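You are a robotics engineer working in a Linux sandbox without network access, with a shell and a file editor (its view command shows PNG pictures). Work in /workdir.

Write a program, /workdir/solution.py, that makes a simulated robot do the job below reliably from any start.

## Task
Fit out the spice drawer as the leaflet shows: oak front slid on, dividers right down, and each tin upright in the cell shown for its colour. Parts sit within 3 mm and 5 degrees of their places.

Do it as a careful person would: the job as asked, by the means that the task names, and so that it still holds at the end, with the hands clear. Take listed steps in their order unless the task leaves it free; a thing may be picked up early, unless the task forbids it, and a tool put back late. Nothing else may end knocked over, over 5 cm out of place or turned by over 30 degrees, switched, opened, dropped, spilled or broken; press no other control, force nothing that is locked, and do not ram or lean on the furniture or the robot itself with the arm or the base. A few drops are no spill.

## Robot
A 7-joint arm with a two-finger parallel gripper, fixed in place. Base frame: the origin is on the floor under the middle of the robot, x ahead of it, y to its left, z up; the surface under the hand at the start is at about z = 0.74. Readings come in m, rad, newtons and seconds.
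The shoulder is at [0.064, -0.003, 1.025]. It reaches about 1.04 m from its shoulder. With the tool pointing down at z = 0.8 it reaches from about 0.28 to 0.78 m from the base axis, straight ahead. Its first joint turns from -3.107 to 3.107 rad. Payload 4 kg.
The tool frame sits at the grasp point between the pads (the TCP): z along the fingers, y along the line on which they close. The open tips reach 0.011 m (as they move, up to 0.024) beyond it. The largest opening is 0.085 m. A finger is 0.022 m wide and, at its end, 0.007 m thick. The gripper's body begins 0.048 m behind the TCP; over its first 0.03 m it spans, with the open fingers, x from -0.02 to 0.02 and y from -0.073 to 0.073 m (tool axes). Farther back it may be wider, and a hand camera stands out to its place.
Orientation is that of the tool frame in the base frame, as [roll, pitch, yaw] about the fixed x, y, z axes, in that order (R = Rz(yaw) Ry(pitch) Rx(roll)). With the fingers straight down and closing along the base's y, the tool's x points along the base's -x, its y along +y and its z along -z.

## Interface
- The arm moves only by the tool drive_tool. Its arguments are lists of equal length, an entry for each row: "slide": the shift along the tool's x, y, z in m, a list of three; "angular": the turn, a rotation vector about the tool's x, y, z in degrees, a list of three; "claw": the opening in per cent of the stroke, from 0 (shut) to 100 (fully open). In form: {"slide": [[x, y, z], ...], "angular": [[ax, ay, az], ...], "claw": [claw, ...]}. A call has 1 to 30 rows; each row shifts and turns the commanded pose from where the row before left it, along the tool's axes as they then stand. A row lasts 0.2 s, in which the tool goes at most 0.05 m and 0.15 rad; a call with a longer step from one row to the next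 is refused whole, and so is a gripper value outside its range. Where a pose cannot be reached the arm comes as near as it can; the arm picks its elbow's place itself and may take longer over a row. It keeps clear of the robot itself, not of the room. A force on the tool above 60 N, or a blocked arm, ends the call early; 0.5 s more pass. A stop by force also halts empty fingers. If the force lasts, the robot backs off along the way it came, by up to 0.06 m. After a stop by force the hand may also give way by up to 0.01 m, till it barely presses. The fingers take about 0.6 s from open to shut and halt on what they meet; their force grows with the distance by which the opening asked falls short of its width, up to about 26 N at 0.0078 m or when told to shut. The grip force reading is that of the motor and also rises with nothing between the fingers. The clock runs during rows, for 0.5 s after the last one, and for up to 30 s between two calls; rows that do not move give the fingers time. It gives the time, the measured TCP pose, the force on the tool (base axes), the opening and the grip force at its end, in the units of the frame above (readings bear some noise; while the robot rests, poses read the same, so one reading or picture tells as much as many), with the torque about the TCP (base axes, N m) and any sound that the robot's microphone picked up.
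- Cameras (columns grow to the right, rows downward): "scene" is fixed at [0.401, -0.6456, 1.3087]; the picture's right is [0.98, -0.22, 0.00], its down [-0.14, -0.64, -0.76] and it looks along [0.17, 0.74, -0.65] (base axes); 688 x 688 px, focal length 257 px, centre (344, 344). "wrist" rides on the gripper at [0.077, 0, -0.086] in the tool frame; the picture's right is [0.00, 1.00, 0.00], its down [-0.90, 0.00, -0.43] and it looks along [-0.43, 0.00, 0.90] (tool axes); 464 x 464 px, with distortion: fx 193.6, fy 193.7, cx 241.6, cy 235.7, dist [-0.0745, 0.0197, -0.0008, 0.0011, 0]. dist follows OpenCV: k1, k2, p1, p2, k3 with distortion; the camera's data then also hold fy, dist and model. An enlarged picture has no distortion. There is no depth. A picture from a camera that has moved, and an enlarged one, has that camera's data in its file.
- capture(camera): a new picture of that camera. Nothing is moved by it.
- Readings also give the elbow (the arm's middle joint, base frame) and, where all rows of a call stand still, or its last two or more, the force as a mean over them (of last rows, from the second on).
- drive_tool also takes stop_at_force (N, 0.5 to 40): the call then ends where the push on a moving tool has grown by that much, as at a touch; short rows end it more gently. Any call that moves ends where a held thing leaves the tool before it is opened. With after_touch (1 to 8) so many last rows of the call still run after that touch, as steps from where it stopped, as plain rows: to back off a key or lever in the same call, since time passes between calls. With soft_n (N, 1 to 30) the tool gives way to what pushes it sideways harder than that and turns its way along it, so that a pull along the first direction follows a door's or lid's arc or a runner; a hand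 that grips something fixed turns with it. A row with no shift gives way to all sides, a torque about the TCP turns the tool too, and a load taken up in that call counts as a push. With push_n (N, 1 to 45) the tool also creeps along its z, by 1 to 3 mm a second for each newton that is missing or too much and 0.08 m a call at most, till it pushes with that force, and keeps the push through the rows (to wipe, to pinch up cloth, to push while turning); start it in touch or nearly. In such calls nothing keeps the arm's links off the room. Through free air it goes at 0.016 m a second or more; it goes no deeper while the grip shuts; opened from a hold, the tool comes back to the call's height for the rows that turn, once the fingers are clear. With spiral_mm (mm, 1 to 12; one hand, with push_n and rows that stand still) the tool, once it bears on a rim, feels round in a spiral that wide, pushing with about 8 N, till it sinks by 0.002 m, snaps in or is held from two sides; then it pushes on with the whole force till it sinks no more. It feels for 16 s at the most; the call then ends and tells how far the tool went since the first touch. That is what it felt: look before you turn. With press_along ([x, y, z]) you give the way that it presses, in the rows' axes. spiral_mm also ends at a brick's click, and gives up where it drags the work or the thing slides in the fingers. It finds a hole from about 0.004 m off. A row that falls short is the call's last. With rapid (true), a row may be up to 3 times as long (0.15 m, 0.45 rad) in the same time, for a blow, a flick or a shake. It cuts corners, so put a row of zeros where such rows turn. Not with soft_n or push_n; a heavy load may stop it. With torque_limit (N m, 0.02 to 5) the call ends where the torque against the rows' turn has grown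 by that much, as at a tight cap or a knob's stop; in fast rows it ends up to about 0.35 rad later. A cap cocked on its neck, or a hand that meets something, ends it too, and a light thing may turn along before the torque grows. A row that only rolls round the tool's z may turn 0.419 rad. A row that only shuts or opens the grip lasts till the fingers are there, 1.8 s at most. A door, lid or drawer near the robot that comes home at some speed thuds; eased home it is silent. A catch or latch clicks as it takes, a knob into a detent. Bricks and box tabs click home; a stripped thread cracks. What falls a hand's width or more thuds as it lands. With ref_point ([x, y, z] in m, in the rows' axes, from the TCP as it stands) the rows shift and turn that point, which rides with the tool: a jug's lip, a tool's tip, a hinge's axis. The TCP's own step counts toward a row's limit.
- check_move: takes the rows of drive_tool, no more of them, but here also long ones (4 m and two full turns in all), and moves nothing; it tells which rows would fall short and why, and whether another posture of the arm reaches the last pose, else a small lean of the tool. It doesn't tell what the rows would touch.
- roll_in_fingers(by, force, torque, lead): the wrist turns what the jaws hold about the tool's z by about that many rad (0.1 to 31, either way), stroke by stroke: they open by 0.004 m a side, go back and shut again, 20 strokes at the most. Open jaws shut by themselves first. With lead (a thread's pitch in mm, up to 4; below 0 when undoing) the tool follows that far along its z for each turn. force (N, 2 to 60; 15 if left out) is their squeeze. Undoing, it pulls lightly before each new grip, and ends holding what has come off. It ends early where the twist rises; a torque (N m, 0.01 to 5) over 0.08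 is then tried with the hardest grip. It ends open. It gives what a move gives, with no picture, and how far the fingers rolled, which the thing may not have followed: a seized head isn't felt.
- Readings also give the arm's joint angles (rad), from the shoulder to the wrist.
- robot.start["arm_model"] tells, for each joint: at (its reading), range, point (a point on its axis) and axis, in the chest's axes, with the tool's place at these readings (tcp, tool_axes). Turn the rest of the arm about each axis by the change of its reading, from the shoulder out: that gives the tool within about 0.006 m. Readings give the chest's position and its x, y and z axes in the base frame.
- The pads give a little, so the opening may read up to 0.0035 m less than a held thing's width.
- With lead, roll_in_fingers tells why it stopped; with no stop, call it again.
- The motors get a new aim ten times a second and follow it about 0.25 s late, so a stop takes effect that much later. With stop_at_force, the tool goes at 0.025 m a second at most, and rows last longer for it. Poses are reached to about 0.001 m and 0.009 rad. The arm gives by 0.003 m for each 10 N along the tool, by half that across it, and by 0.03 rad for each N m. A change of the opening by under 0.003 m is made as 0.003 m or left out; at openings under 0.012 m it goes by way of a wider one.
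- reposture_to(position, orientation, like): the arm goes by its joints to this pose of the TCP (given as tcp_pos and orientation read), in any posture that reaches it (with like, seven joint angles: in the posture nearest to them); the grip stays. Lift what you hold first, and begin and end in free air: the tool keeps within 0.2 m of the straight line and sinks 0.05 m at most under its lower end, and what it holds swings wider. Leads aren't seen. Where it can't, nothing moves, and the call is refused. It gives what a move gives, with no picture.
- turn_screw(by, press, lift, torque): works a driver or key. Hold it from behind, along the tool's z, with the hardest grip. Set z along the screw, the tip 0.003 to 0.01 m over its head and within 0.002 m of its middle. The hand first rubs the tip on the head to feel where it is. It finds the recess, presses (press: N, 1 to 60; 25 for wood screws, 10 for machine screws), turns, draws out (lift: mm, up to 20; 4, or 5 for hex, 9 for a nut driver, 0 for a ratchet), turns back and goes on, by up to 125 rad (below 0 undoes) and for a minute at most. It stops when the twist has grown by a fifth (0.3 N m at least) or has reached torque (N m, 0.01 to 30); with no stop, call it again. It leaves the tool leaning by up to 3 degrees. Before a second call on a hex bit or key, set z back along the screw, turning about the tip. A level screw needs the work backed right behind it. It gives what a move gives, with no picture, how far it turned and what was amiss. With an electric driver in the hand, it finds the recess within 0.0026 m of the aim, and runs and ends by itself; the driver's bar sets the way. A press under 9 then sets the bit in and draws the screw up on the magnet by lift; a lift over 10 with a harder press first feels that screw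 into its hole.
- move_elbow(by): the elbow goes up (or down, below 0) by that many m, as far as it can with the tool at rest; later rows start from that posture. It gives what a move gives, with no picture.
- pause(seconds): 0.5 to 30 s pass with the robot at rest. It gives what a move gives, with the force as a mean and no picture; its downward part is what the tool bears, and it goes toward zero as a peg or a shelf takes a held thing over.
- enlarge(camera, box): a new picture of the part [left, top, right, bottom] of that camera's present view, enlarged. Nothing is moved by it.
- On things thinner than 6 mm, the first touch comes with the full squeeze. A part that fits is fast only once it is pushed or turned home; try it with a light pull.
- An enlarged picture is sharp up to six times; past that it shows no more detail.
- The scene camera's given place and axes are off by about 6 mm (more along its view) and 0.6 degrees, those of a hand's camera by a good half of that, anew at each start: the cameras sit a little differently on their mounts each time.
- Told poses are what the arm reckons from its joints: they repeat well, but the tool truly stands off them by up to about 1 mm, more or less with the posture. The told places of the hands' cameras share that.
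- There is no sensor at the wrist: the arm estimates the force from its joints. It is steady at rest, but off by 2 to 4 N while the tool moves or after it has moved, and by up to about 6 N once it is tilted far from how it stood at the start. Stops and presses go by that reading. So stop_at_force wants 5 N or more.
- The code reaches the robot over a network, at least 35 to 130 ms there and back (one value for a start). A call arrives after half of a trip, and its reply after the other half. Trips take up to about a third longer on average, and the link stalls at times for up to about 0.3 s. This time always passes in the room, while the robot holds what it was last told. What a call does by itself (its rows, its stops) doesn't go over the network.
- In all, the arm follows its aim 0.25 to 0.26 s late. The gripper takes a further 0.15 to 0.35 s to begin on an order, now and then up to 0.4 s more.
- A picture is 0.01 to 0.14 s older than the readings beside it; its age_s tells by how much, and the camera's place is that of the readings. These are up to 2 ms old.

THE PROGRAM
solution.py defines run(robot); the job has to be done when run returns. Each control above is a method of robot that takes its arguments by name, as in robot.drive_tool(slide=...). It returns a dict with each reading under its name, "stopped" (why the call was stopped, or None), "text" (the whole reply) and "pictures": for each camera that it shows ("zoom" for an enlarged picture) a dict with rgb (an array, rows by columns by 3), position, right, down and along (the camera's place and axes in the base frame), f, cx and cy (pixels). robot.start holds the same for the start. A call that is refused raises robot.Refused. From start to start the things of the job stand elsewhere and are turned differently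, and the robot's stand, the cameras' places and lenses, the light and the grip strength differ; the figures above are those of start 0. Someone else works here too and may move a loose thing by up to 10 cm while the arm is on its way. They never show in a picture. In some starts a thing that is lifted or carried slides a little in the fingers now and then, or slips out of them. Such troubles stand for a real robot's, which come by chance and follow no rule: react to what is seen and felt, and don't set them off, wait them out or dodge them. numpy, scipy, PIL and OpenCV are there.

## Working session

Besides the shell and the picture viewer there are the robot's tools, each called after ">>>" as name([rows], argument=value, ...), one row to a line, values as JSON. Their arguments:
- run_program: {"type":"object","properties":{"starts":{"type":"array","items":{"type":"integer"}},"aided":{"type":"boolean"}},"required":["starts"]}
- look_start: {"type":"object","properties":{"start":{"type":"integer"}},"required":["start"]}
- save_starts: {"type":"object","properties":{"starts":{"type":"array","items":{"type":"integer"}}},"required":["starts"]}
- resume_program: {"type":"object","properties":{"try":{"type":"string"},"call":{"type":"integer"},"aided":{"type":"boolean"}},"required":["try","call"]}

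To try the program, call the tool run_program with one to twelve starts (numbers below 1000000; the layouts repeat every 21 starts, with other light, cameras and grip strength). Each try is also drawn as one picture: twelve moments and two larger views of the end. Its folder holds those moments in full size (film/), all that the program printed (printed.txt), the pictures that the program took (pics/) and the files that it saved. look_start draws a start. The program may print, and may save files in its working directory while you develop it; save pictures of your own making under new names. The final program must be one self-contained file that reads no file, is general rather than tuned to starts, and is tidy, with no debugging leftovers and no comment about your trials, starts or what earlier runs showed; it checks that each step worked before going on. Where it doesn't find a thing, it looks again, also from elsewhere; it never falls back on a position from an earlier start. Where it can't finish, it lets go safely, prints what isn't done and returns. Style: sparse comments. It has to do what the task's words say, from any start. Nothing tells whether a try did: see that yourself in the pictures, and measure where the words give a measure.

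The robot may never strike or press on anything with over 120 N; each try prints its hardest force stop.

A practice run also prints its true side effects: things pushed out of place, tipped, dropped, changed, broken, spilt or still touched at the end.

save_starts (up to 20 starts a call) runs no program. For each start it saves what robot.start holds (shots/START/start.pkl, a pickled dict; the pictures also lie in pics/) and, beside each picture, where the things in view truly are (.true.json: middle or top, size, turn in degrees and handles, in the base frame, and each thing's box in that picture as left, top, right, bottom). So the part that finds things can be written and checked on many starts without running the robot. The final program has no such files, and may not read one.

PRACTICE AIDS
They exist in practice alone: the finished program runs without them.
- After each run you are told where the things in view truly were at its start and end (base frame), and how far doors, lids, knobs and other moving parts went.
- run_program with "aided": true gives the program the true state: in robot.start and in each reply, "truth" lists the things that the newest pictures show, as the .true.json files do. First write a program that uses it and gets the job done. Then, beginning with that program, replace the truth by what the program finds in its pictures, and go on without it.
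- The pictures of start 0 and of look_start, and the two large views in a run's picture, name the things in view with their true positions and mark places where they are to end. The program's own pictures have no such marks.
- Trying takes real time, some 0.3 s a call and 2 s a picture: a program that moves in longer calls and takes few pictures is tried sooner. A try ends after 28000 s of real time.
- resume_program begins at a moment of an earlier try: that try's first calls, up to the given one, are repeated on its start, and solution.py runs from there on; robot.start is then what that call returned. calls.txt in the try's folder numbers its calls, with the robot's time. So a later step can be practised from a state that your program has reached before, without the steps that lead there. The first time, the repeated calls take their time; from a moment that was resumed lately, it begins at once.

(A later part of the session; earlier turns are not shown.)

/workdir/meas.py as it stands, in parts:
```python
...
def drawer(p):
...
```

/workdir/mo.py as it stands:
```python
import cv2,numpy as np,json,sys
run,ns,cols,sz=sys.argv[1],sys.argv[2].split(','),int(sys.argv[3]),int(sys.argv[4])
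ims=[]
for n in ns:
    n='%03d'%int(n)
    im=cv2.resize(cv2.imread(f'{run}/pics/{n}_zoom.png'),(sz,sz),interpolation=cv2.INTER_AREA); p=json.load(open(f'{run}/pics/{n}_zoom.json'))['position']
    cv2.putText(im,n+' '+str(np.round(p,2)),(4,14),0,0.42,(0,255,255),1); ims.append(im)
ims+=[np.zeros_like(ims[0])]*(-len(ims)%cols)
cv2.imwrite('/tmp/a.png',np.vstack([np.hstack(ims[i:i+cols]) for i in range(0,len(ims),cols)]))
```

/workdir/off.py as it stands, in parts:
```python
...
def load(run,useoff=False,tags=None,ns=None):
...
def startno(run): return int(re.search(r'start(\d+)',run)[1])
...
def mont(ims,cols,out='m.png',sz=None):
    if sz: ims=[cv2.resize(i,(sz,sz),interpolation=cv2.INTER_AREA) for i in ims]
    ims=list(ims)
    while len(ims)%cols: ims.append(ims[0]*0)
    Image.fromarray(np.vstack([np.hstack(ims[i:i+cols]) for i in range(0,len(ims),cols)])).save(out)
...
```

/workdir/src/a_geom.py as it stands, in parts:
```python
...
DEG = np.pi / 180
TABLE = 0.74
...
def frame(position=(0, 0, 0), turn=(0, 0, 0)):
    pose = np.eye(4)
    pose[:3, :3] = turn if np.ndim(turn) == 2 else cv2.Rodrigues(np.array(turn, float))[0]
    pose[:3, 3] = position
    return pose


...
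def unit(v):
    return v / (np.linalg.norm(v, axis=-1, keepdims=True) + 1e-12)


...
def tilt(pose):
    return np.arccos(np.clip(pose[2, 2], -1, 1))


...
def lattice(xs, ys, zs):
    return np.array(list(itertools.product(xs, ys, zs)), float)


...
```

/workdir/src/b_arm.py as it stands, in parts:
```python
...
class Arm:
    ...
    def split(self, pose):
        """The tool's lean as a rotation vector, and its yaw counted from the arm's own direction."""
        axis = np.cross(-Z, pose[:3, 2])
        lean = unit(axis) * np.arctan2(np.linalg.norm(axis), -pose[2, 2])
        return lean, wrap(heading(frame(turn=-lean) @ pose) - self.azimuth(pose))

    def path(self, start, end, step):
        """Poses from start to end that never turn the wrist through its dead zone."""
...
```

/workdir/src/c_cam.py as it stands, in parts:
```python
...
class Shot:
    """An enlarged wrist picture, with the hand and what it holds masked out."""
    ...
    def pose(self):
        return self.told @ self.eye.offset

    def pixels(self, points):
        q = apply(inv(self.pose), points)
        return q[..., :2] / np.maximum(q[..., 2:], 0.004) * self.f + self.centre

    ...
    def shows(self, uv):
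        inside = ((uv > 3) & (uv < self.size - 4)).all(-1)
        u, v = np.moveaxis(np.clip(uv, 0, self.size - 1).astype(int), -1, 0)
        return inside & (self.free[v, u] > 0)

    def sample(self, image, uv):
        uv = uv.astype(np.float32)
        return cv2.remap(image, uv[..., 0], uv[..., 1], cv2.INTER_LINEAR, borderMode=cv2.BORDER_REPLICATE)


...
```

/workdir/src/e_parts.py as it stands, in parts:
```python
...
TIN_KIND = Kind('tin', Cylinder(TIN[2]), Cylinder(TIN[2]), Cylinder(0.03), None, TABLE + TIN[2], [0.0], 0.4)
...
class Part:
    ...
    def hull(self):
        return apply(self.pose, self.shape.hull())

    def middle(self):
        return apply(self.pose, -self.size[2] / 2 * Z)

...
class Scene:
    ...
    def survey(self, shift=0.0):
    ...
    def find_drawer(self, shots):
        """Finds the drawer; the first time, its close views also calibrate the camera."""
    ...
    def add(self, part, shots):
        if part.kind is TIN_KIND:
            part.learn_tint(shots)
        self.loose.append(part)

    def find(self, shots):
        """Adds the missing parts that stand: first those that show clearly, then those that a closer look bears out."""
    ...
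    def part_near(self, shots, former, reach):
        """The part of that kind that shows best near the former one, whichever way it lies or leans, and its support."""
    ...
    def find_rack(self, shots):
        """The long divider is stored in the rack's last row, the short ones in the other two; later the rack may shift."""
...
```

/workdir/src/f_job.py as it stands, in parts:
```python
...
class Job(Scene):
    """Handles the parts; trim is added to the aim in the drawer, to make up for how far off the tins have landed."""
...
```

View /tmp/a.png

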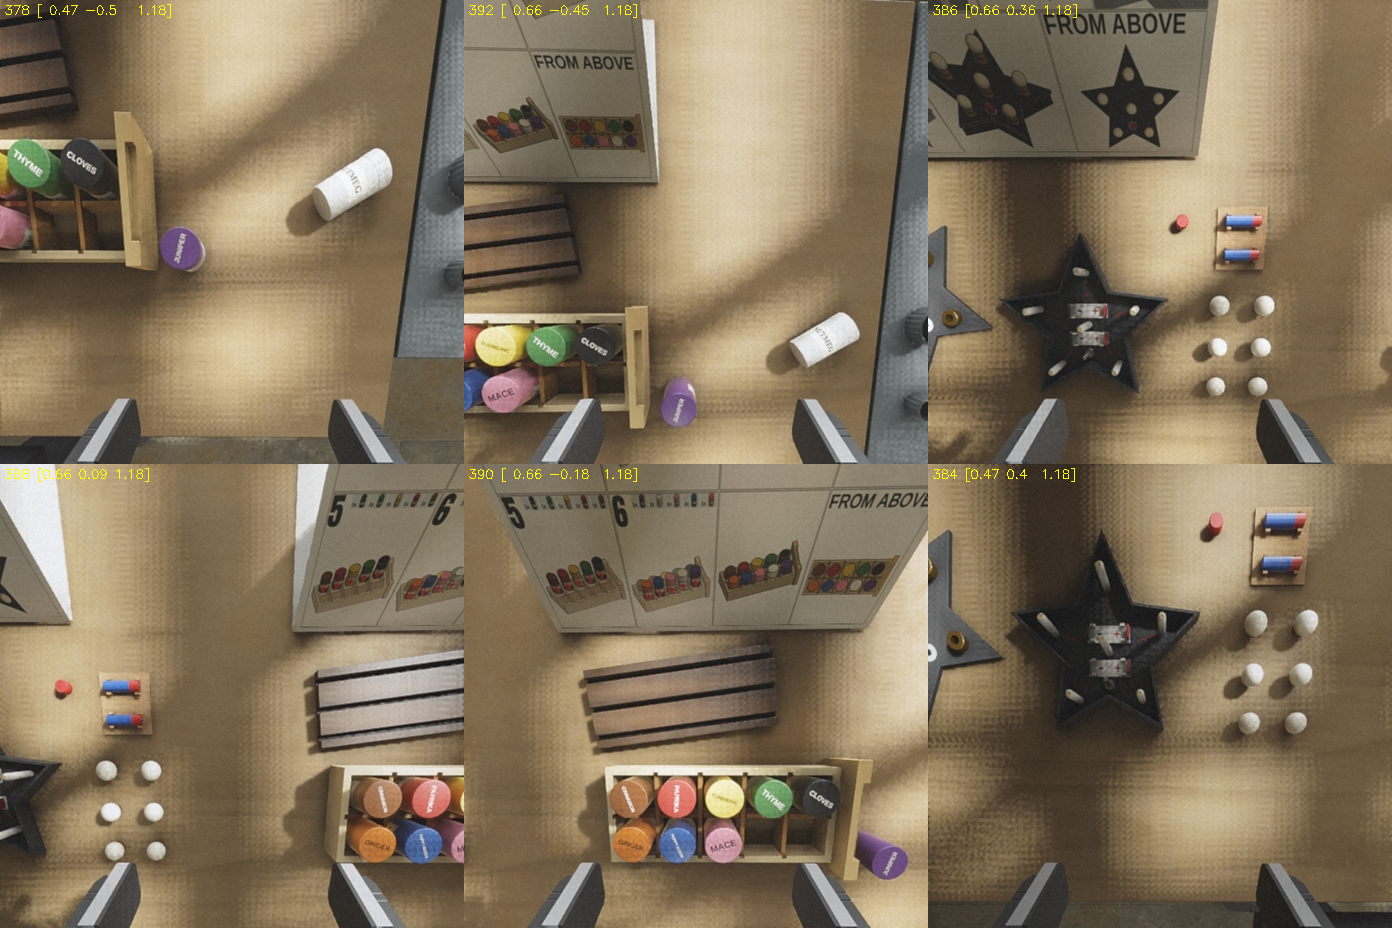

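```bash
cd /workdir && cp -r src src_bak11 && cat t26.py | head -40; python3 - <<'E'
import json,glob,numpy as np
for k in range(21):
    T={}
    for c in('scene','wrist'):
        try:
            for t in json.load(open(f'shots/{k}/pics/000_{c}.true.json'))['things']: T[t['name'],tuple(t['centre'])]=t
        except Exception as e: print(e)
    if k==0: print([ (t['name']) for t in T.values()]); print([t for t in T.values() if 'leaf' in t['name']])
    print(k,[(t['name'][:18],np.round(t['centre'],2).tolist(),t.get('size')) for t in T.values() if 'leaf' in t['name'] or 'table' in t['name'] or 'rack' in t['name']])
E
```

```text
from off import *
import ast
class R:
    Refused=Exception
def mk(run):
    st=pickle.load(open(f'shots/{startno(run)%21}/start.pkl','rb'))
    r=R(); r.start=st
    g=globals(); g['near_truth']=lambda *a:''
    job=Job(r)
    L=open(run+'/log.txt').read().split('\n')
    num=lambda l:[float(x) for x in re.findall(r'-?\d+\.\d*(?:e-?\d+)?',l)]
    d=num([l for l in L if l.startswith('drawer [')][-1]); 
    job.drawer=Part(None,frame(d[:3],(d[3]+(180 if d[3]>0 else 0))*DEG*Z),DRAWER_SHAPE)
    parts=[l for l in L if l.startswith('  part')]
    K={k.name:k for k in KINDS}
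    def P(l):
        n=l[7:l.index('[')].strip(); v=num(l); return Part(K[n],frame(v[:3],v[3]*DEG*Z))
    job.loose=[P(l) for l in parts[:16]]; job.find_rack([])
    job.loose=[P(l) for l in parts[-11:-1]]
    v=num([l for l in L if l.startswith('near short')][-1]); h=int([l for l in L if l.startswith('near short')][-1].split(']')[1].split()[0])
    part=Part(SHORT_KIND,resting(SHORT_KIND.whole,np.r_[v[:2],TABLE],frame(turn=h*DEG*Z)@frame(turn=np.pi/2*X)),SHORT_KIND.whole)
    job.drawer.pose[0,3]+=0.004*("64" in run); job.loose.append(part); job.done=job.todo[0:5]; job.todo=job.todo[5:]
    return job,part
if __name__=='__main__':
  for run in sys.argv[1:]:
    job,part=mk(run); t=time.time(); d=job.plan_drag(part)
    print(run,part.middle(),round(time.time()-t,1), d and (d.ghosts[-1].middle(),[(b.kind.name,b.pose[:2,3]) for b in d.blockers]))
['oak drawer front', 'long divider', 'short divider', 'short divider', 'short divider', 'short divider', 'cinnamon tin', 'paprika tin', 'turmeric tin', 'thyme tin', 'cloves tin', 'ginger tin', 'poppy seeds tin', 'mace tin', 'nutmeg tin', 'juniper tin']
[]
0 []
1 []
2 []
3 []
4 []
5 []
6 []
7 []
8 []
9 []
10 []
11 []
12 []
13 []
14 []
15 []
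16 []
17 []
18 []
19 []
[Errno 2] No such file or directory: 'shots/20/pics/000_scene.true.json'
[Errno 2] No such file or directory: 'shots/20/pics/000_wrist.true.json'
20 []
```

```bash
cd /workdir && cat > t31.py <<'E'
from off import *
class R:
    Refused=Exception
def fin(run):
    r=R(); r.start=pickle.load(open(f'shots/{startno(run)%21 if startno(run)%21<20 else 0}/start.pkl','rb'))
    job=Job(r)
    def shot(n,width=0.085):
        p=json.load(open(f'{run}/pics/{n:03d}_zoom.json')); p['rgb']=np.array(Image.open(f'{run}/pics/{n:03d}_zoom.png').convert('RGB'))
        s=Shot(p,job.eye,width); s.n=n; s.tag=''; return s
    ns=sorted(int(os.path.basename(f).split('_')[0]) for f in glob.glob(run+'/pics/*_zoom.png'))
    return job,shot,ns
def first(job,shot,ns):
    it=iter(ns)
    job.arm.go=lambda *a,**k:True; job.arm.unwind=lambda *a:None
    job.eye.look=lambda *a:shot(next(it))
    shots=job.survey(); job.find_drawer(shots); job.find(shots); job.find_rack(shots)
if __name__=='__main__':
    job,shot,ns=fin('runs/053_start121'); first(job,shot,ns)
    print(job.drawer.pose[:3,3],job.rack.pose[:3,3],len(job.loose),job.eye.offset[:3,3])
    job.done,job.todo=job.todo[:-2],job.todo[-2:]; job.loose=[]
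    shots=[shot(n) for n in range(378,393,2)]
    job.find(shots); print([p.pose[:3,3] for p in job.loose])
    t=time.time()
    spots = lattice(np.arange(0.3, 0.8, 0.15), np.arange(-0.75, 0.7, 0.15), [TIN_KIND.height])
    found = sorted((job.part_near(shots, Part(TIN_KIND, frame(spot)), 0.08) for spot in spots), key=lambda f: -f[1])
    print(time.time()-t)
    for p,s in found[:12]: print(p.middle(),round(tilt(p.pose)/DEG),round(s,2))
    for ns,mid in [((402,404,406),(0.87,-0.36)),((408,410,412),(0.87,0.35)),((434,436,438),(0.87,0.47)),((415,417,420),(0.8,-0.1)),((422,424,426),(0.72,-0.08)),((513,515,517),(0.95,-0.35)),((709,711,713),(0.56,-0.63))]:
        sh=[shot(n) for n in ns]
        A=sum(np.eye(3)-np.outer(d,d) for d in [unit(s.pose[:3,:3]@np.r_[(s.size/2-s.centre)/s.f,1]) for s in sh])
        b=sum((np.eye(3)-np.outer(d,d))@s.pose[:3,3] for s in sh for d in [unit(s.pose[:3,:3]@np.r_[(s.size/2-s.centre)/s.f,1])])
        c=np.linalg.solve(A,b)
        p,s=job.part_near(sh,Part(TIN_KIND,frame(np.r_[c[:2],TIN_KIND.height])),0.04)
        print(ns,c,p.middle(),round(tilt(p.pose)/DEG),round(s,2),'low',p.hull()[:,2].min()-TABLE,'xmax',p.hull()[:,0].max())
E
python3 t31.py
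```

```text
[ 0.568  -0.2109  0.798 ] [ 0.7313 -0.1607  0.758 ] 16 [-0.0005  0.     -0.0072]
[array([ 0.5137, -0.4377,  0.8248])]
63.805310010910034
[ 0.5984 -0.6547  0.764 ] 90 0.7
[ 0.4854 -0.7771  0.7851] 61 0.34
[ 0.2234 -0.1885  0.7951] 84 0.33
[ 0.5358 -0.7779  0.7838] 61 0.3
[ 0.7695 -0.7766  0.786 ] 61 0.29
[ 0.6988 -0.0516  0.764 ] 90 0.29
[ 0.8305 -0.3497  0.7863] 106 0.26
[ 0.35   -0.7738  0.7964] 57 0.26
[0.7239 0.6825 0.7956] 55 0.25
[0.706  0.2442 0.7729] 105 0.25
[0.2211 0.233  0.7924] 31 0.25
[0.5736 0.6129 0.7984] 116 0.24
(402, 404, 406) [ 0.8532 -0.351   0.8086] [ 0.873  -0.3546  0.7892] 72 0.21 low 0.013488565078967563 xmax 0.9051970894338347
(408, 410, 412) [0.8304 0.3308 0.8123] [0.86   0.3604 0.769 ] 90 0.25 low 0.00500000000001577 xmax 0.8849877553894617
(434, 436, 438) [0.8175 0.4407 0.8246] [0.7807 0.4462 0.7736] 77 0.26 low 0.0006380694351839633 xmax 0.827506426916453
(415, 417, 420) [ 0.835  -0.0693  0.8102] [ 0.8746 -0.0487  0.7864] 71 0.19 low 0.00981060544329515 xmax 0.9019245196751021
(422, 424, 426) [ 0.6968 -0.0464  0.7809] [ 0.7366 -0.0433  0.7885] 46 0.14 low 0.0017368112151225912 xmax 0.7836644200821115
(513, 515, 517) [ 0.8768 -0.3171  0.8188] [ 0.8899 -0.3417  0.782 ] 90 0.28 low 0.017999999999410043 xmax 0.9190590686796033
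(709, 711, 713) [ 0.5588 -0.611   0.8085] [ 0.5985 -0.6551  0.764 ] 90 0.67 low 1.014166528534588e-11 xmax 0.6409214697804629
```

```bash
cd /workdir && python3 - <<'E'
import glob,re,numpy as np
S=[]
for f in sorted(glob.glob('runs/0[3-5]*/log.txt')):
    L=open(f).read().split('\n'); last=''
    for i,l in enumerate(L):
        if l.startswith('== '): last=l
        if l.startswith('near tin') and i+1<len(L) and L[i+1].startswith('  final') and 'round' in last and L[i-1].startswith('   shot'):
            S.append((float(L[i+1].split()[1]),f.split('/')[1],l))
S.sort()
print(len(S))
for s in S[:70]: print(s)
print(np.histogram([s[0] for s in S],np.arange(0,1.01,0.05)))
E
```

```text
94
(0.09, '030_start72', 'near tin [0.8273 0.1362 0.8022] 117 132 support 0.10 square 0.00 None')
(0.12, '030_start72', 'near tin [0.8153 0.0711 0.7847] -9 119 support 0.13 square 0.00 None')
(0.12, '030_start72', 'near tin [0.8577 0.5271 0.7716] 90 110 support 0.14 square 0.00 None')
(0.13, '030_start72', 'near tin [ 0.2616 -0.642   0.7832] 154 59 support 0.13 square 0.00 None')
(0.13, '030_start72', 'near tin [ 0.2659 -0.6473  0.8013] -32 134 support 0.15 square 0.00 None')
(0.13, '030_start72', 'near tin [ 0.8485 -0.0278  0.7835] 111 119 support 0.14 square 0.00 None')
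(0.13, '030_start72', 'near tin [ 0.871  -0.0399  0.796 ] 111 124 support 0.14 square 0.00 None')
(0.13, '030_start72', 'near tin [0.8616 0.4897 0.8001] -129 164 support 0.14 square 0.06 None')
(0.14, '030_start72', 'near tin [ 0.3086 -0.6495  0.7682] -121 92 support 0.12 square 0.13 None')
(0.14, '030_start72', 'near tin [ 0.8543 -0.0193  0.7787] -64 95 support 0.16 square 0.11 None')
(0.14, '030_start72', 'near tin [ 0.8595 -0.024   0.7954] 105 101 support 0.16 square 0.00 None')
(0.14, '030_start72', 'near tin [0.857  0.5307 0.7618] 80 96 support 0.13 square 0.12 None')
(0.15, '030_start72', 'near tin [ 0.8942 -0.2257  0.7962] 111 121 support 0.18 square 0.00 None')
(0.15, '030_start72', 'near tin [0.7159 0.0812 0.7846] 30 152 support 0.17 square 0.00 None')
(0.15, '030_start72', 'near tin [0.855  0.532  0.7609] 86 85 support 0.17 square 0.12 None')
(0.15, '030_start72', 'near tin [0.874  0.5363 0.762 ] -6 97 support 0.16 square 0.13 None')
(0.16, '030_start72', 'near tin [0.6228 0.5644 0.7887] -90 154 support 0.18 square 0.00 None')
(0.16, '030_start72', 'near tin [0.8591 0.4871 0.786 ] -129 166 support 0.19 square 0.07 None')
(0.17, '030_start72', 'near tin [ 0.893  -0.2213  0.7839] 120 97 support 0.19 square 0.12 None')
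(0.17, '030_start72', 'near tin [0.501  0.5957 0.7639] 65 96 support 0.19 square 0.12 None')
(0.18, '030_start72', 'near tin [0.5008 0.5955 0.7764] 59 100 support 0.21 square 0.00 None')
(0.18, '030_start72', 'near tin [0.7101 0.0821 0.7753] -176 83 support 0.21 square 0.00 None')
(0.18, '030_start72', 'near tin [0.7228 0.384  0.7779] -90 101 support 0.21 square 0.00 None')
(0.18, '030_start72', 'near tin [0.8447 0.1655 0.8012] 112 115 support 0.20 square 0.00 None')
(0.19, '030_start72', 'near tin [0.4755 0.5871 0.7736] 150 107 support 0.22 square 0.00 None')
(0.19, '030_start72', 'near tin [0.6016 0.58   0.7779] -28 88 support 0.19 square 0.13 None')
(0.2, '030_start72', 'near tin [0.7099 0.0809 0.7749] -177 83 support 0.23 square 0.00 None')
(0.2, '030_start72', 'near tin [0.7115 0.0799 0.7592] 1 84 support 0.21 square 0.17 None')
(0.2, '030_start72', 'near tin [0.7116 0.0805 0.7644] 0 82 support 0.23 square 0.17 None')
(0.21, '030_start72', 'near tin [0.5039 0.5965 0.7726] -121 96 support 0.23 square 0.17 None')
(0.21, '030_start72', 'near tin [0.5042 0.5961 0.7712] -121 94 support 0.21 square 0.19 None')
(0.21, '030_start72', 'near tin [0.7205 0.3912 0.7606] 86 90 support 0.21 square 0.18 None')
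(0.22, '030_start72', 'near tin [ 0.8693 -0.3233  0.7947] 103 54 support 0.23 square 0.00 None')
(0.22, '030_start72', 'near tin [ 0.8862 -0.0142  0.7674] 14 88 support 0.19 square 0.14 None')
(0.22, '030_start72', 'near tin [0.5014 0.5991 0.7682] -120 91 support 0.19 square 0.20 None')
(0.23, '030_start72', 'near tin [0.7117 0.0798 0.7628] 0 83 support 0.23 square 0.15 None')
(0.25, '030_start72', 'near tin [ 0.9015 -0.322   0.7807] 97 91 support 0.23 square 0.22 None')
(0.26, '030_start72', 'near tin [ 0.8994 -0.3253  0.7816] 100 89 support 0.23 square 0.23 None')
(0.28, '030_start72', 'near tin [ 0.8998 -0.3251  0.7834] -82 89 support 0.24 square 0.23 None')
(0.44, '045_start74', 'near tin [ 0.6114 -0.3718  0.7625] -69 90 support 0.39 square 0.32 None')
(0.46, '045_start74', 'near tin [0.4478 0.4603 0.764 ] -69 89 support 0.36 square 0.33 None')
(0.51, '045_start74', 'near tin [ 0.691  -0.2949  0.7642] -160 89 support 0.41 square 0.41 None')
(0.52, '045_start74', 'near tin [ 0.6791 -0.3187  0.7824] 15 1 support 0.39 square 0.38 None')
(0.56, '044_start72', 'near tin [ 0.4702 -0.424   0.7839] 0 0 support 0.44 square 0.38 None')
(0.57, '030_start71', 'near tin [0.5557 0.1009 0.7642] -34 89 support 0.49 square 0.44 None')
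(0.58, '045_start74', 'near tin [ 0.5401 -0.3549  0.7635] 24 89 support 0.47 square 0.43 None')
(0.61, '041_start107', 'near tin [ 0.6077 -0.3901  0.7835] -30 0 support 0.52 square 0.49 None')
(0.62, '038_start95', 'near tin [ 0.6181 -0.1658  0.764 ] -120 90 support 0.58 square 0.57 None')
(0.62, '047_start72', 'near tin [ 0.4692 -0.3886  0.7828] -45 0 support 0.44 square 0.44 None')
(0.63, '030_start71', 'near tin [ 0.4347 -0.18    0.7642] -86 89 support 0.52 square 0.50 None')
(0.64, '044_start72', 'near tin [ 0.5049 -0.5291  0.7641] -5 89 support 0.53 square 0.50 None')
(0.64, '044_start72', 'near tin [0.5449 0.2393 0.7644] 134 90 support 0.57 square 0.52 None')
(0.64, '047_start72', 'near tin [ 0.7151 -0.2492  0.7826] -15 0 support 0.55 square 0.54 None')
(0.65, '042_start70', 'near tin [ 0.5412 -0.4962  0.7827] 0 0 support 0.60 square 0.60 None')
(0.65, '044_start66', 'near tin [ 0.5394 -0.46    0.7824] 0 0 support 0.53 square 0.53 None')
(0.66, '030_start71', 'near tin [ 0.3722 -0.6056  0.7642] -152 89 support 0.56 square 0.53 None')
(0.66, '043_start65', 'near tin [ 0.5753 -0.4956  0.7811] -45 1 support 0.57 square 0.50 None')
(0.66, '046_start71', 'near tin [ 0.4353 -0.5652  0.783 ] 0 0 support 0.53 square 0.51 None')
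(0.67, '038_start95', 'near tin [ 0.505  -0.2058  0.7633] 1 89 support 0.60 square 0.52 None')
(0.67, '038_start95', 'near tin [ 0.5754 -0.2148  0.7834] 0 0 support 0.55 square 0.52 None')
(0.67, '043_start67', 'near tin [ 0.7146 -0.2845  0.7838] 0 0 support 0.55 square 0.49 None')
(0.67, '044_start66', 'near tin [ 0.7157 -0.1809  0.7828] 0 0 support 0.56 square 0.55 None')
(0.68, '044_start64', 'near tin [ 0.5743 -0.3901  0.7831] -45 0 support 0.56 square 0.54 None')
(0.68, '045_start74', 'near tin [0.5559 0.3352 0.7639] 120 89 support 0.51 square 0.50 None')
(0.69, '030_start71', 'near tin [ 0.4359 -0.5655  0.7836] 0 0 support 0.57 square 0.52 None')
(0.69, '047_start76', 'near tin [ 0.4359 -0.5997  0.7838] 0 0 support 0.54 square 0.49 None')
(0.7, '045_start74', 'near tin [0.5558 0.3343 0.7637] -57 89 support 0.59 square 0.54 None')
(0.71, '043_start64', 'near tin [ 0.5737 -0.3893  0.7832] -45 0 support 0.60 square 0.58 None')
(0.71, '046_start75', 'near tin [ 0.4352 -0.5994  0.7834] -60 0 support 0.57 square 0.53 None')
(0.72, '030_start71', 'near tin [ 0.4351 -0.5658  0.7835] -150 0 support 0.59 square 0.53 None')
(array([ 0,  1, 15, 10, 10,  3,  0,  0,  1,  1,  2,  3,  7, 14,  8,  9,  8,
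        2,  0,  0]), array([0.  , 0.05, 0.1 , 0.15, 0.2 , 0.25, 0.3 , 0.35, 0.4 , 0.45, 0.5 ,
       0.55, 0.6 , 0.65, 0.7 , 0.75, 0.8 , 0.85, 0.9 , 0.95, 1.  ]))
```

```bash
cd /workdir && cat > t32.py <<'E'
from t31 import *
ims=[]
seen=set()
for run in sorted(glob.glob('runs/05[03]_start*'))+sorted(glob.glob('runs/049_start*')):
    if startno(run)%21 in seen: continue
    seen.add(startno(run)%21)
    job,shot,ns=fin(run)
    xs,ys=np.arange(1.0,0.15,-0.004),np.arange(0.9,-0.95,-0.004)
    grid=np.dstack([*np.meshgrid(xs,ys,indexing='ij'),np.full((len(xs),len(ys)),TABLE)])
    best=np.full(grid.shape[:2],9.);im=np.zeros(grid.shape)
    for n in ns[:8]:
        s=shot(n); uv=s.pixels(grid); d=np.linalg.norm(grid[...,:2]-s.pose[:2,3],axis=-1); ok=s.shows(uv)&(d<best)
        im[ok]=s.sample(s.rgb,uv)[ok]; best[ok]=d[ok]
    im=im.astype(np.uint8).copy()
    for x in (0.8,0.85): cv2.line(im,(0,int((1.0-x)/0.004)),(im.shape[1],int((1.0-x)/0.004)),(0,255,255),1)
    cv2.putText(im,f'{startno(run)} L{startno(run)%21}',(3,200),0,.5,(255,255,0),1)
    ims.append(im)
print(len(ims))
mont(ims,3,'/tmp/a.png')
E
python3 t32.py
```

```text
21
```

View /tmp/a.png

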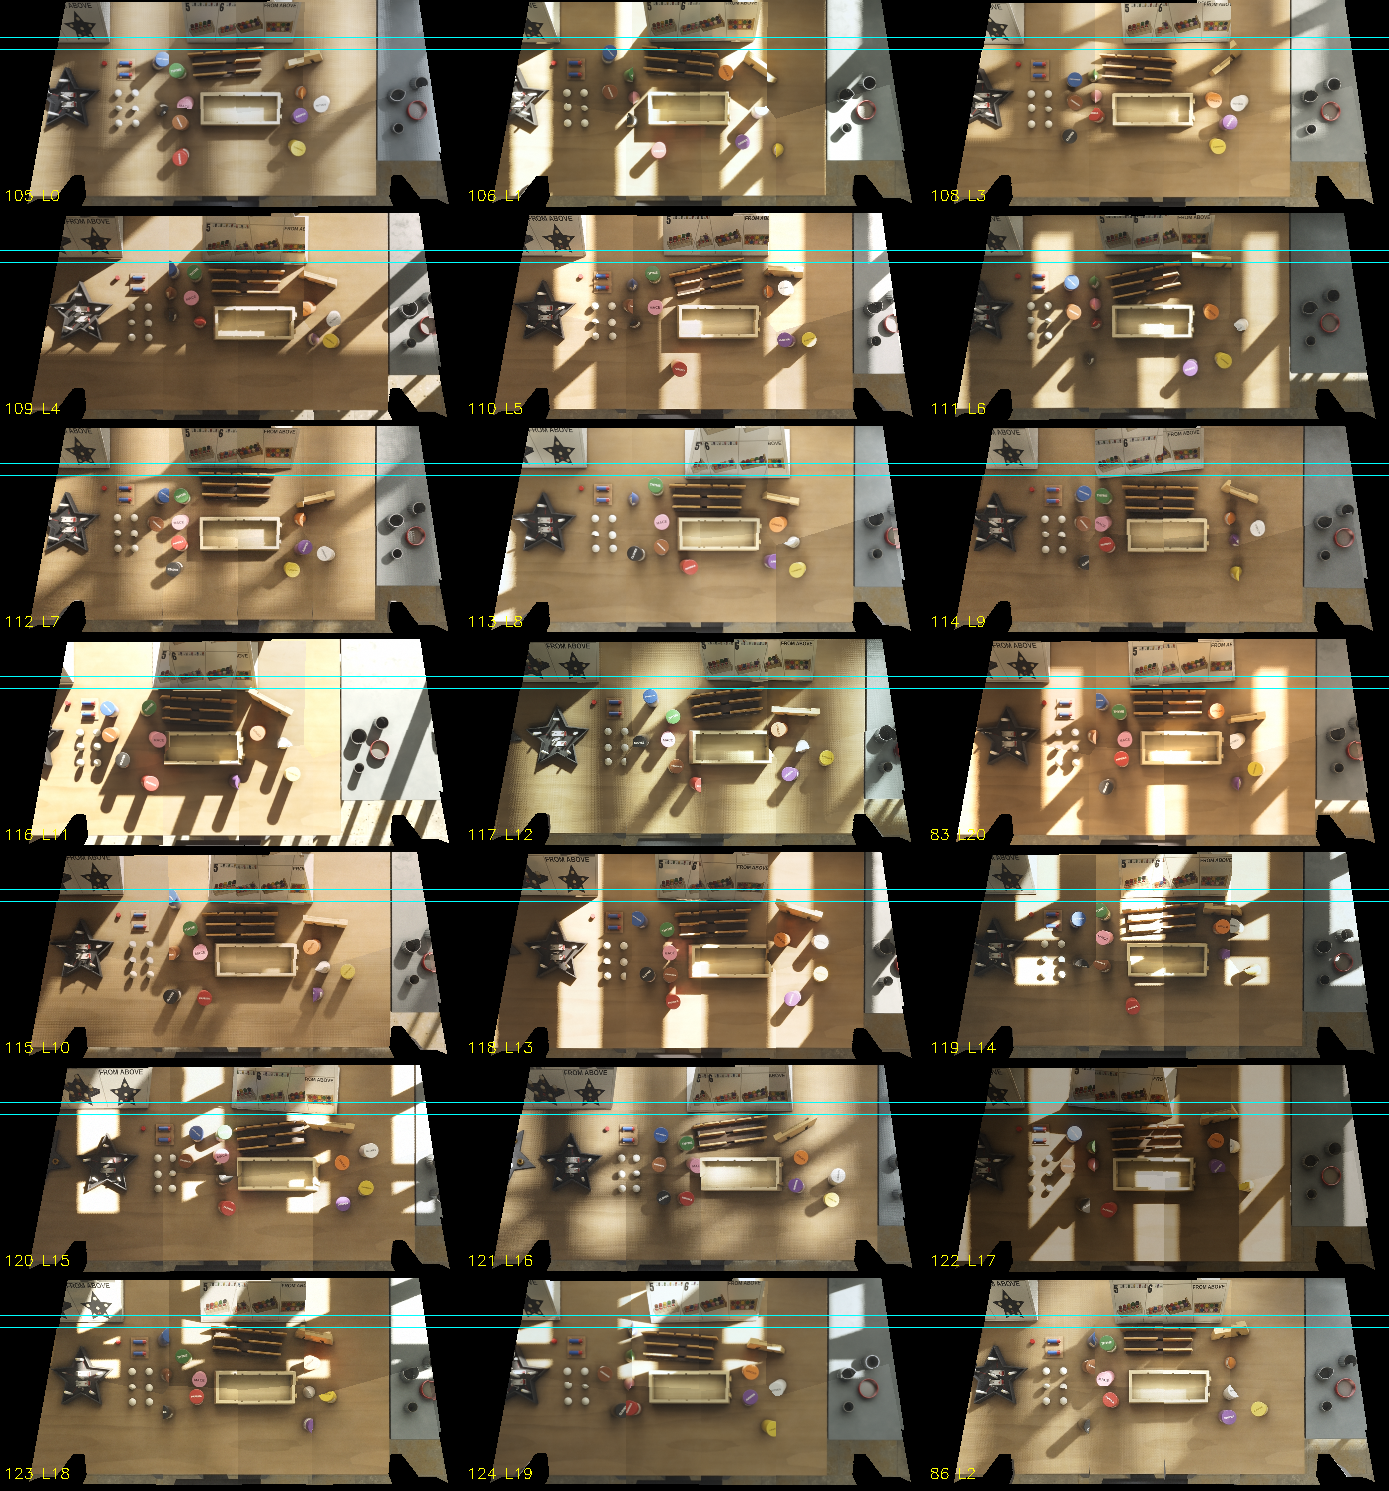

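```bash
cd /workdir && nproc; cat runs/053_start115/printed.txt; echo; cat runs/053_start120/printed.txt; echo; sed -n 1,110p runs/053_start115/calls.txt | cut -c1-200 | paste - - - | column -t | cut -c1-180
```

```text
2
oak front: a tin has been moved
oak front: the arm did not get where it was sent
The drawer is fitted out.

mace tin: the tin slipped out of the fingers
juniper tin: the poppy seed tin is not in its place
The drawer is fitted out.
bash: column: command not found
```

```bash
cd /workdir && sed -n 1,130p runs/053_start115/calls.txt | cut -c1-200 | paste - - - - | cut -c1-220; python3 - <<'E'
import json,glob,numpy as np
for f in sorted(glob.glob('runs/053_start115/pics/*_zoom.json')):
    n=int(f.split('/')[-1][:3])
    if 25<=n<=125:
        d=json.load(open(f)); print(n,np.round(d['position'],2),np.round(d['along'],2),round(d['f']))
E
```

```text
1 1.0 s drive_tool	2 1.8 s drive_tool	3 12.3 s reposture_to	4 12.4 s enlarge
5 14.8 s drive_tool	6 14.9 s enlarge	7 17.9 s drive_tool	8 18.0 s enlarge
9 21.0 s drive_tool	10 21.1 s enlarge	11 22.8 s drive_tool	12 22.8 s enlarge
13 25.8 s drive_tool	14 25.9 s enlarge	15 27.9 s drive_tool	16 28.0 s enlarge
17 30.0 s drive_tool	18 30.1 s enlarge	19 34.8 s drive_tool	20 34.9 s enlarge
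21 38.2 s drive_tool	22 38.3 s enlarge	23 41.5 s drive_tool	24 41.6 s enlarge
25 44.9 s drive_tool	26 45.0 s enlarge	27 58.3 s drive_tool	28 59.5 s drive_tool
29 59.6 s enlarge	30 59.8 s enlarge	31 61.7 s drive_tool	32 64.9 s drive_tool
33 65.7 s drive_tool	34 68.1 s drive_tool	35 69.5 s drive_tool	36 71.5 s drive_tool
37 71.6 s enlarge	38 75.8 s drive_tool	39 75.9 s enlarge	40 79.8 s drive_tool
41 85.1 s drive_tool	42 87.9 s drive_tool	43 90.1 s drive_tool	44 91.3 s drive_tool
45 92.5 s drive_tool	46 94.1 s drive_tool	47 95.8 s drive_tool	48 99.0 s reposture_to
49 99.1 s enlarge	50 101.4 s drive_tool	51 101.5 s enlarge	52 103.7 s drive_tool
53 103.8 s enlarge	54 106.2 s drive_tool	55 106.3 s enlarge	56 107.9 s drive_tool
57 108.0 s enlarge	58 110.0 s drive_tool	59 110.2 s enlarge	60 113.0 s drive_tool
61 113.1 s enlarge	62 115.3 s drive_tool	63 115.4 s enlarge	64 126.6 s drive_tool
65 126.8 s enlarge	66 127.0 s enlarge	67 129.6 s drive_tool	68 133.6 s drive_tool
69 134.4 s drive_tool	70 137.0 s drive_tool	71 138.5 s drive_tool	72 140.3 s drive_tool
73 140.4 s enlarge	74 143.9 s drive_tool	75 144.0 s enlarge	76 146.5 s drive_tool
77 149.2 s drive_tool	78 149.3 s enlarge	79 156.1 s drive_tool	80 162.5 s drive_tool
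81 165.0 s drive_tool	82 165.8 s drive_tool	83 168.6 s drive_tool	84 171.0 s drive_tool
85 172.6 s drive_tool	86 175.9 s drive_tool	87 181.4 s drive_tool	88 185.6 s drive_tool
89 187.8 s drive_tool	90 189.0 s drive_tool	91 190.0 s drive_tool	92 191.6 s drive_tool
93 193.8 s drive_tool	94 196.7 s reposture_to	95 196.8 s enlarge	96 199.2 s drive_tool
97 199.3 s enlarge	98 202.3 s drive_tool	99 202.4 s enlarge	100 204.7 s drive_tool
101 204.8 s enlarge	102 207.2 s drive_tool	103 207.3 s enlarge	104 209.5 s drive_tool
105 209.6 s enlarge	106 211.6 s drive_tool	107 211.7 s enlarge	108 214.0 s drive_tool
109 214.1 s enlarge	110 227.3 s drive_tool	111 227.4 s enlarge	112 227.5 s enlarge
113 230.2 s drive_tool	114 233.6 s drive_tool	115 234.4 s drive_tool	116 236.8 s drive_tool
117 238.2 s drive_tool	118 240.2 s drive_tool	119 240.3 s enlarge	120 243.5 s drive_tool
121 243.7 s enlarge	122 245.7 s drive_tool	123 248.4 s drive_tool	124 248.5 s enlarge
125 255.3 s drive_tool	126 261.7 s drive_tool	127 265.1 s drive_tool	128 268.2 s drive_tool
129 269.4 s drive_tool	130 271.7 s drive_tool		
26 [0.57 0.04 0.97] [ 0.   -0.43 -0.9 ] 410
29 [ 0.6  -0.18  1.  ] [-0.42 -0.   -0.91] 262
31 [ 0.57 -0.3   0.97] [-0.    0.43 -0.9 ] 454
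35 [ 0.69 -0.38  1.  ] [ 0.17 -0.59 -0.79] 335
36 [ 0.69 -0.38  1.  ] [ 0.17 -0.59 -0.79] 228
45 [ 0.72 -0.28  1.  ] [-0.05 -0.77 -0.63] 520
47 [ 0.63 -0.21  1.02] [-0.76 -0.   -0.65] 330
61 [ 0.47 -0.5   1.18] [-0.23 -0.   -0.97] 289
64 [ 0.47 -0.2   1.18] [-0.23  0.   -0.97] 289
66 [0.47 0.1  1.18] [-0.23 -0.   -0.97] 289
68 [0.47 0.4  1.18] [-0.23  0.   -0.97] 289
71 [0.66 0.36 1.18] [-0.24  0.   -0.97] 289
73 [0.66 0.09 1.18] [-0.23  0.   -0.97] 289
75 [ 0.66 -0.18  1.18] [-0.23  0.   -0.97] 289
78 [ 0.65 -0.44  1.18] [-0.18 -0.04 -0.98] 289
81 [ 0.69 -0.38  0.99] [ 0.17 -0.59 -0.79] 337
82 [ 0.69 -0.38  1.  ] [ 0.17 -0.59 -0.79] 229
90 [ 0.72 -0.28  1.  ] [-0.05 -0.77 -0.63] 510
93 [ 0.62 -0.21  1.02] [-0.76 -0.   -0.65] 330
96 [ 0.68 -0.28  0.95] [-0.76  0.   -0.65] 410
118 [ 0.47 -0.5   1.18] [-0.23 -0.   -0.97] 289
120 [ 0.47 -0.2   1.18] [-0.23  0.01 -0.97] 289
122 [0.47 0.1  1.18] [-0.23  0.01 -0.97] 289
124 [0.47 0.4  1.18] [-0.23  0.   -0.97] 289
```

```bash
cd /workdir && python3 mo.py runs/053_start115 45,47,90,93,96,120 3 464; ls runs/053_start115/pics | grep -v zoom | head -20
```

```text
000_scene.json
000_scene.png
000_wrist.json
000_wrist.png
```

View /tmp/a.png

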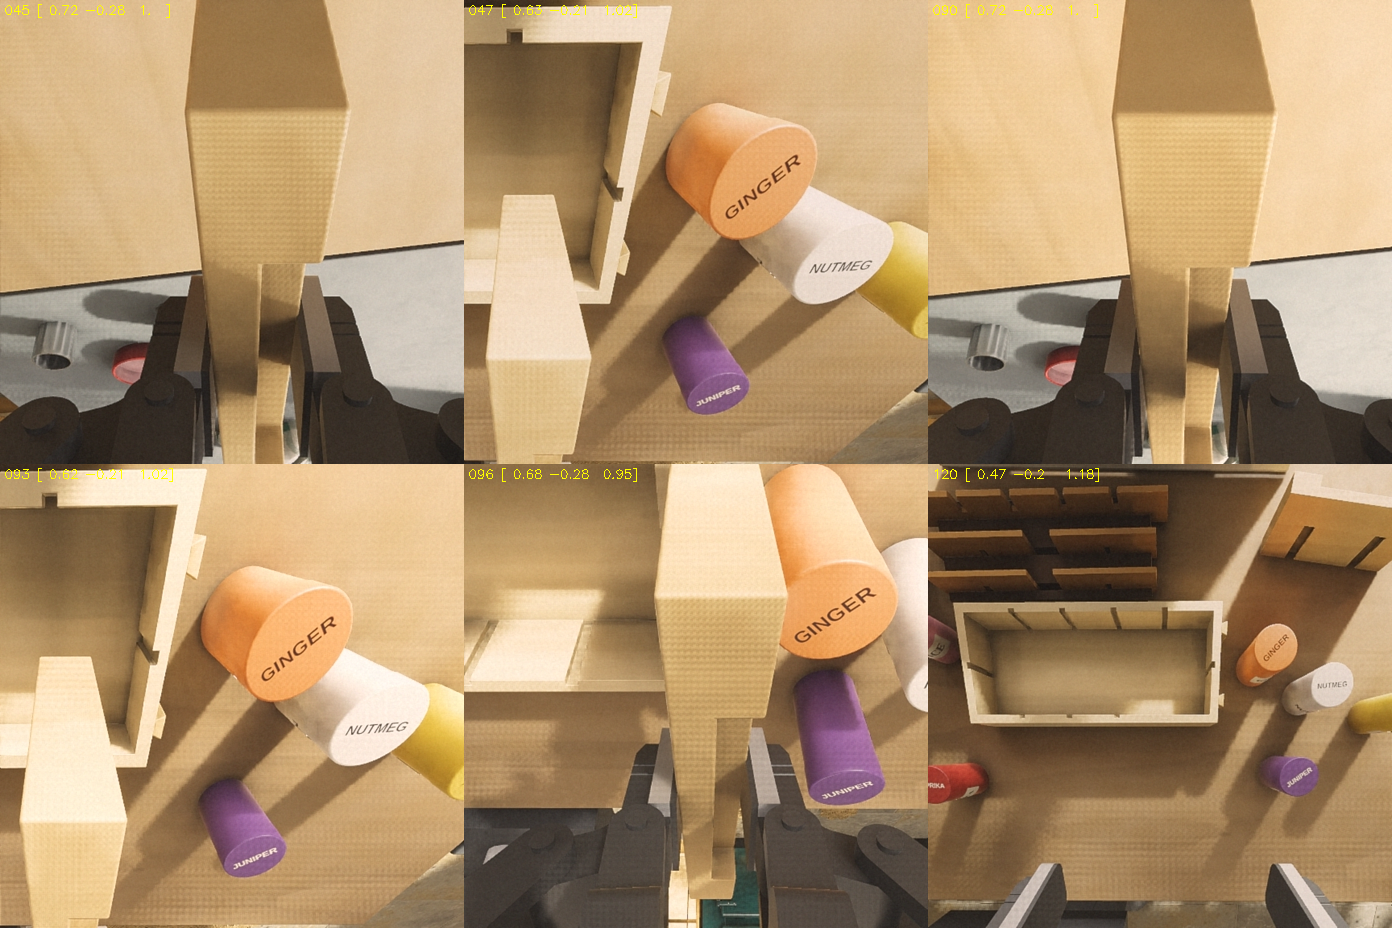

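```bash
cd /workdir && cat > solution.py <<'E'
def run(robot):
    print({k: v for k, v in robot.start.items() if k not in ('pictures', 'arm_model')})
E
```

```text
(no output)
```

>>> resume_program(try="053_start115", call=85)

```text
start 115: the program ran to its end; ended at 173 s after 0 calls; force stops 0; side effects: sd front is still touched; picture: runs/054_start115/film.png
truly, at the start (base frame, m): oak drawer front middle [0.711, -0.399, 0.786], turned -7.0 degrees; long divider middle [0.746, -0.053, 0.767], turned -89.0 degrees; short divider middle [0.67, -0.13, 0.767], turned -89.0 degrees; short divider middle [0.669, 0.022, 0.767], turned -89.0 degrees; short divider middle [0.708, -0.129, 0.767], turned -89.0 degrees; short divider middle [0.707, 0.023, 0.767], turned -89.0 degrees; cinnamon tin middle [0.603, 0.206, 0.782], turned -89.0 degrees; paprika tin middle [0.425, 0.091, 0.782], turned -92.0 degrees; turmeric tin middle [0.513, -0.486, 0.782], turned -43.0 degrees; thyme tin middle [0.688, 0.135, 0.782], turned -73.0 degrees; cloves tin middle [0.431, 0.202, 0.782], turned -33.0 degrees; ginger tin middle [0.624, -0.356, 0.782], turned -40.0 degrees; poppy seeds tin middle [0.794, 0.201, 0.782], turned -141.0 degrees; mace tin middle [0.609, 0.102, 0.782], turned -81.0 degrees; nutmeg tin middle [0.539, -0.39, 0.782], turned -86.0 degrees; juniper tin middle [0.435, -0.365, 0.782], turned -53.0 degrees
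truly, at the end (base frame, m): oak drawer front middle [0.564, -0.293, 0.966], turned -90.0 degrees; long divider middle [0.746, -0.053, 0.767], turned -89.0 degrees; short divider middle [0.67, -0.13, 0.767], turned -89.0 degrees; short divider middle [0.669, 0.022, 0.767], turned -89.0 degrees; short divider middle [0.708, -0.129, 0.767], turned -89.0 degrees; short divider middle [0.707, 0.023, 0.767], turned -89.0 degrees; cinnamon tin middle [0.603, 0.206, 0.782], turned -89.0 degrees; paprika tin middle [0.425, 0.091, 0.782], turned -92.0 degrees; turmeric tin middle [0.513, -0.486, 0.782], turned -43.0 degrees; thyme tin middle [0.688, 0.135, 0.782], turned -73.0 degrees; cloves tin middle [0.431, 0.202, 0.782], turned -33.0 degrees; ginger tin middle [0.578, -0.323, 0.782], turned -44.0 degrees; poppy seeds tin middle [0.794, 0.201, 0.782], turned -141.0 degrees; mace tin middle [0.609, 0.102, 0.782], turned -81.0 degrees; nutmeg tin middle [0.539, -0.39, 0.782], turned -86.0 degrees; juniper tin middle [0.435, -0.365, 0.782], turned -53.0 degrees
{'stopped': None, 'text': "t: 172.6\ntcp_pos: [0.5677, -0.2911, 1.0079]\norientation: [3.098, 0.344, -0.007]\nft_force: [-0.3, 0.3, -2.5]\ntorque: [-0.05, 0.04, 0.07]\nwidth: 0.018\ngrip_force: 31.6\njoint angles: [-0.368, 1.047, 0.394, 0.33, -0.122, 2.063, 0.578]\nelbow: [0.3991, -0.137, 1.2332]\nout of reach, approached as far as the arm can: row 4 (row 4: joint 6 at its end (1 is at the shoulder); short by 0.029 m and 0.017 rad)\njoints allow a turn about the tool's z of: [3.665, -2.618]\nchest position: [-0.0001, -0.0001, 1.0249]\nchest axes: [[1.0, 0.0, 0.0], [0.0, 1.0, 0.0], [0.0, 0.0, 1.0]]", 't': 172.6, 'tcp_pos': [0.5677, -0.2911, 1.0079], 'orientation': [3.098, 0.344, -0.007], 'ft_force': [-0.3, 0.3, -2.5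], 'torque': [-0.05, 0.04, 0.07], 'width': 0.018, 'grip_force': 31.6, 'joint angles': [-0.368, 1.047, 0.394, 0.33, -0.122, 2.063, 0.578], 'elbow': [0.3991, -0.137, 1.2332], 'out of reach, approached as far as the arm can': 'row 4 (row 4: joint 6 at its end (1 is at the shoulder); short by 0.029 m and 0.017 rad)', "joints allow a turn about the tool's z of": [3.665, -2.618], 'chest position': [-0.0001, -0.0001, 1.0249], 'chest axes': [[1.0, 0.0, 0.0], [0.0, 1.0, 0.0], [0.0, 0.0, 1.0]]}
```

```bash
cd /workdir && cp final_053.py solution.py; ls runs | tail -3
```

```text
053_start126
053_start127
054_start115
```

```bash
cd /workdir && cat > solution.py <<'E'
def run(robot):
    print(robot.start['text'])
E
```

```text
(no output)
```

>>> resume_program(try="053_start115", call=80)

```text
start 115: the program ran to its end; ended at 163 s after 0 calls; force stops 0; side effects: sd front is still touched; picture: runs/055_start115/film.png
truly, at the start (base frame, m): oak drawer front middle [0.711, -0.399, 0.786], turned -7.0 degrees; long divider middle [0.746, -0.053, 0.767], turned -89.0 degrees; short divider middle [0.67, -0.13, 0.767], turned -89.0 degrees; short divider middle [0.669, 0.022, 0.767], turned -89.0 degrees; short divider middle [0.708, -0.129, 0.767], turned -89.0 degrees; short divider middle [0.707, 0.023, 0.767], turned -89.0 degrees; cinnamon tin middle [0.603, 0.206, 0.782], turned -89.0 degrees; paprika tin middle [0.425, 0.091, 0.782], turned -92.0 degrees; turmeric tin middle [0.513, -0.486, 0.782], turned -43.0 degrees; thyme tin middle [0.688, 0.135, 0.782], turned -73.0 degrees; cloves tin middle [0.431, 0.202, 0.782], turned -33.0 degrees; ginger tin middle [0.624, -0.356, 0.782], turned -40.0 degrees; poppy seeds tin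 middle [0.794, 0.201, 0.782], turned -141.0 degrees; mace tin middle [0.609, 0.102, 0.782], turned -81.0 degrees; nutmeg tin middle [0.539, -0.39, 0.782], turned -86.0 degrees; juniper tin middle [0.435, -0.365, 0.782], turned -53.0 degrees
truly, at the end (base frame, m): oak drawer front middle [0.57, -0.275, 0.844], turned -90.0 degrees; long divider middle [0.746, -0.053, 0.767], turned -89.0 degrees; short divider middle [0.67, -0.13, 0.767], turned -89.0 degrees; short divider middle [0.669, 0.022, 0.767], turned -89.0 degrees; short divider middle [0.708, -0.129, 0.767], turned -89.0 degrees; short divider middle [0.707, 0.023, 0.767], turned -89.0 degrees; cinnamon tin middle [0.603, 0.206, 0.782], turned -89.0 degrees; paprika tin middle [0.425, 0.091, 0.782], turned -92.0 degrees; turmeric tin middle [0.513, -0.486, 0.782], turned -43.0 degrees; thyme tin middle [0.688, 0.135, 0.782], turned -73.0 degrees; cloves tin middle [0.431, 0.202, 0.782], turned -33.0 degrees; ginger tin middle [0.578, -0.323, 0.782], turned -43.0 degrees; mace tin middle [0.609, 0.102, 0.782], turned -81.0 degrees; nutmeg tin middle [0.539, -0.39, 0.782], turned -86.0 degrees; juniper tin middle [0.435, -0.365, 0.782], turned -53.0 degrees; spice drawer box middle [0.568, -0.113, 0.769], turned -90.0 degrees
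t: 162.5
tcp_pos: [0.5764, -0.2752, 0.8859]
orientation: [3.138, 0.417, 0.003]
ft_force: [2.9, 0.4, 8.9]
torque: [-0.18, 0.17, 0.15]
width: 0.018
grip_force: 31.6
joint angles: [-0.361, 1.152, 0.202, 0.506, 0.009, 1.864, 0.483]
elbow: [0.4181, -0.141, 1.1952]
joints allow a turn about the tool's z of: [3.665, -2.793]
chest position: [-0.0002, 0.0, 1.0249]
chest axes: [[1.0, 0.0, 0.0001], [0.0, 1.0, -0.0001], [-0.0001, 0.0001, 1.0]]
```

>>> resume_program(try="053_start115", call=84)

```text
start 115: the program ran to its end; ended at 171 s after 0 calls; force stops 0; side effects: sd front is still touched; picture: runs/056_start115/film.png
truly, at the start (base frame, m): oak drawer front middle [0.711, -0.399, 0.786], turned -7.0 degrees; long divider middle [0.746, -0.053, 0.767], turned -89.0 degrees; short divider middle [0.67, -0.13, 0.767], turned -89.0 degrees; short divider middle [0.669, 0.022, 0.767], turned -89.0 degrees; short divider middle [0.708, -0.129, 0.767], turned -89.0 degrees; short divider middle [0.707, 0.023, 0.767], turned -89.0 degrees; cinnamon tin middle [0.603, 0.206, 0.782], turned -89.0 degrees; paprika tin middle [0.425, 0.091, 0.782], turned -92.0 degrees; turmeric tin middle [0.513, -0.486, 0.782], turned -43.0 degrees; thyme tin middle [0.688, 0.135, 0.782], turned -73.0 degrees; cloves tin middle [0.431, 0.202, 0.782], turned -33.0 degrees; ginger tin middle [0.624, -0.356, 0.782], turned -40.0 degrees; poppy seeds tin middle [0.794, 0.201, 0.782], turned -141.0 degrees; mace tin middle [0.609, 0.102, 0.782], turned -81.0 degrees; nutmeg tin middle [0.539, -0.39, 0.782], turned -86.0 degrees; juniper tin middle [0.435, -0.365, 0.782], turned -53.0 degrees
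truly, at the end (base frame, m): oak drawer front middle [0.569, -0.294, 0.871], turned -90.0 degrees; long divider middle [0.746, -0.053, 0.767], turned -89.0 degrees; short divider middle [0.67, -0.13, 0.767], turned -89.0 degrees; short divider middle [0.669, 0.022, 0.767], turned -89.0 degrees; short divider middle [0.708, -0.129, 0.767], turned -89.0 degrees; short divider middle [0.707, 0.023, 0.767], turned -89.0 degrees; cinnamon tin middle [0.603, 0.206, 0.782], turned -89.0 degrees; paprika tin middle [0.425, 0.091, 0.782], turned -92.0 degrees; turmeric tin middle [0.513, -0.486, 0.782], turned -43.0 degrees; thyme tin middle [0.688, 0.135, 0.782], turned -73.0 degrees; cloves tin middle [0.431, 0.202, 0.782], turned -33.0 degrees; ginger tin middle [0.578, -0.323, 0.783], turned -44.0 degrees; mace tin middle [0.609, 0.102, 0.782], turned -81.0 degrees; nutmeg tin middle [0.539, -0.39, 0.782], turned -86.0 degrees; juniper tin middle [0.435, -0.365, 0.782], turned -53.0 degrees; spice drawer box middle [0.568, -0.113, 0.769], turned -90.0 degrees
t: 171.0
tcp_pos: [0.5749, -0.294, 0.9129]
orientation: [3.126, 0.401, 0.0]
ft_force: [0.7, 0.9, 0.7]
torque: [-0.17, 0.08, 0.17]
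width: 0.018
grip_force: 31.6
joint angles: [-0.391, 1.147, 0.202, 0.426, 0.021, 1.923, 0.515]
elbow: [0.4131, -0.151, 1.1972]
joints allow a turn about the tool's z of: [3.665, -2.618]
chest position: [-0.0001, -0.0001, 1.0249]
chest axes: [[1.0, 0.0, 0.0], [0.0, 1.0, 0.0], [0.0, 0.0, 1.0]]
stopped in row 9: the force on the tool changed by as much as was asked; the commanded pose now lies on the row's line, as far along as the tool got
```

```bash
cd /workdir && cp final_053.py solution.py
```

```text
(no output)
```

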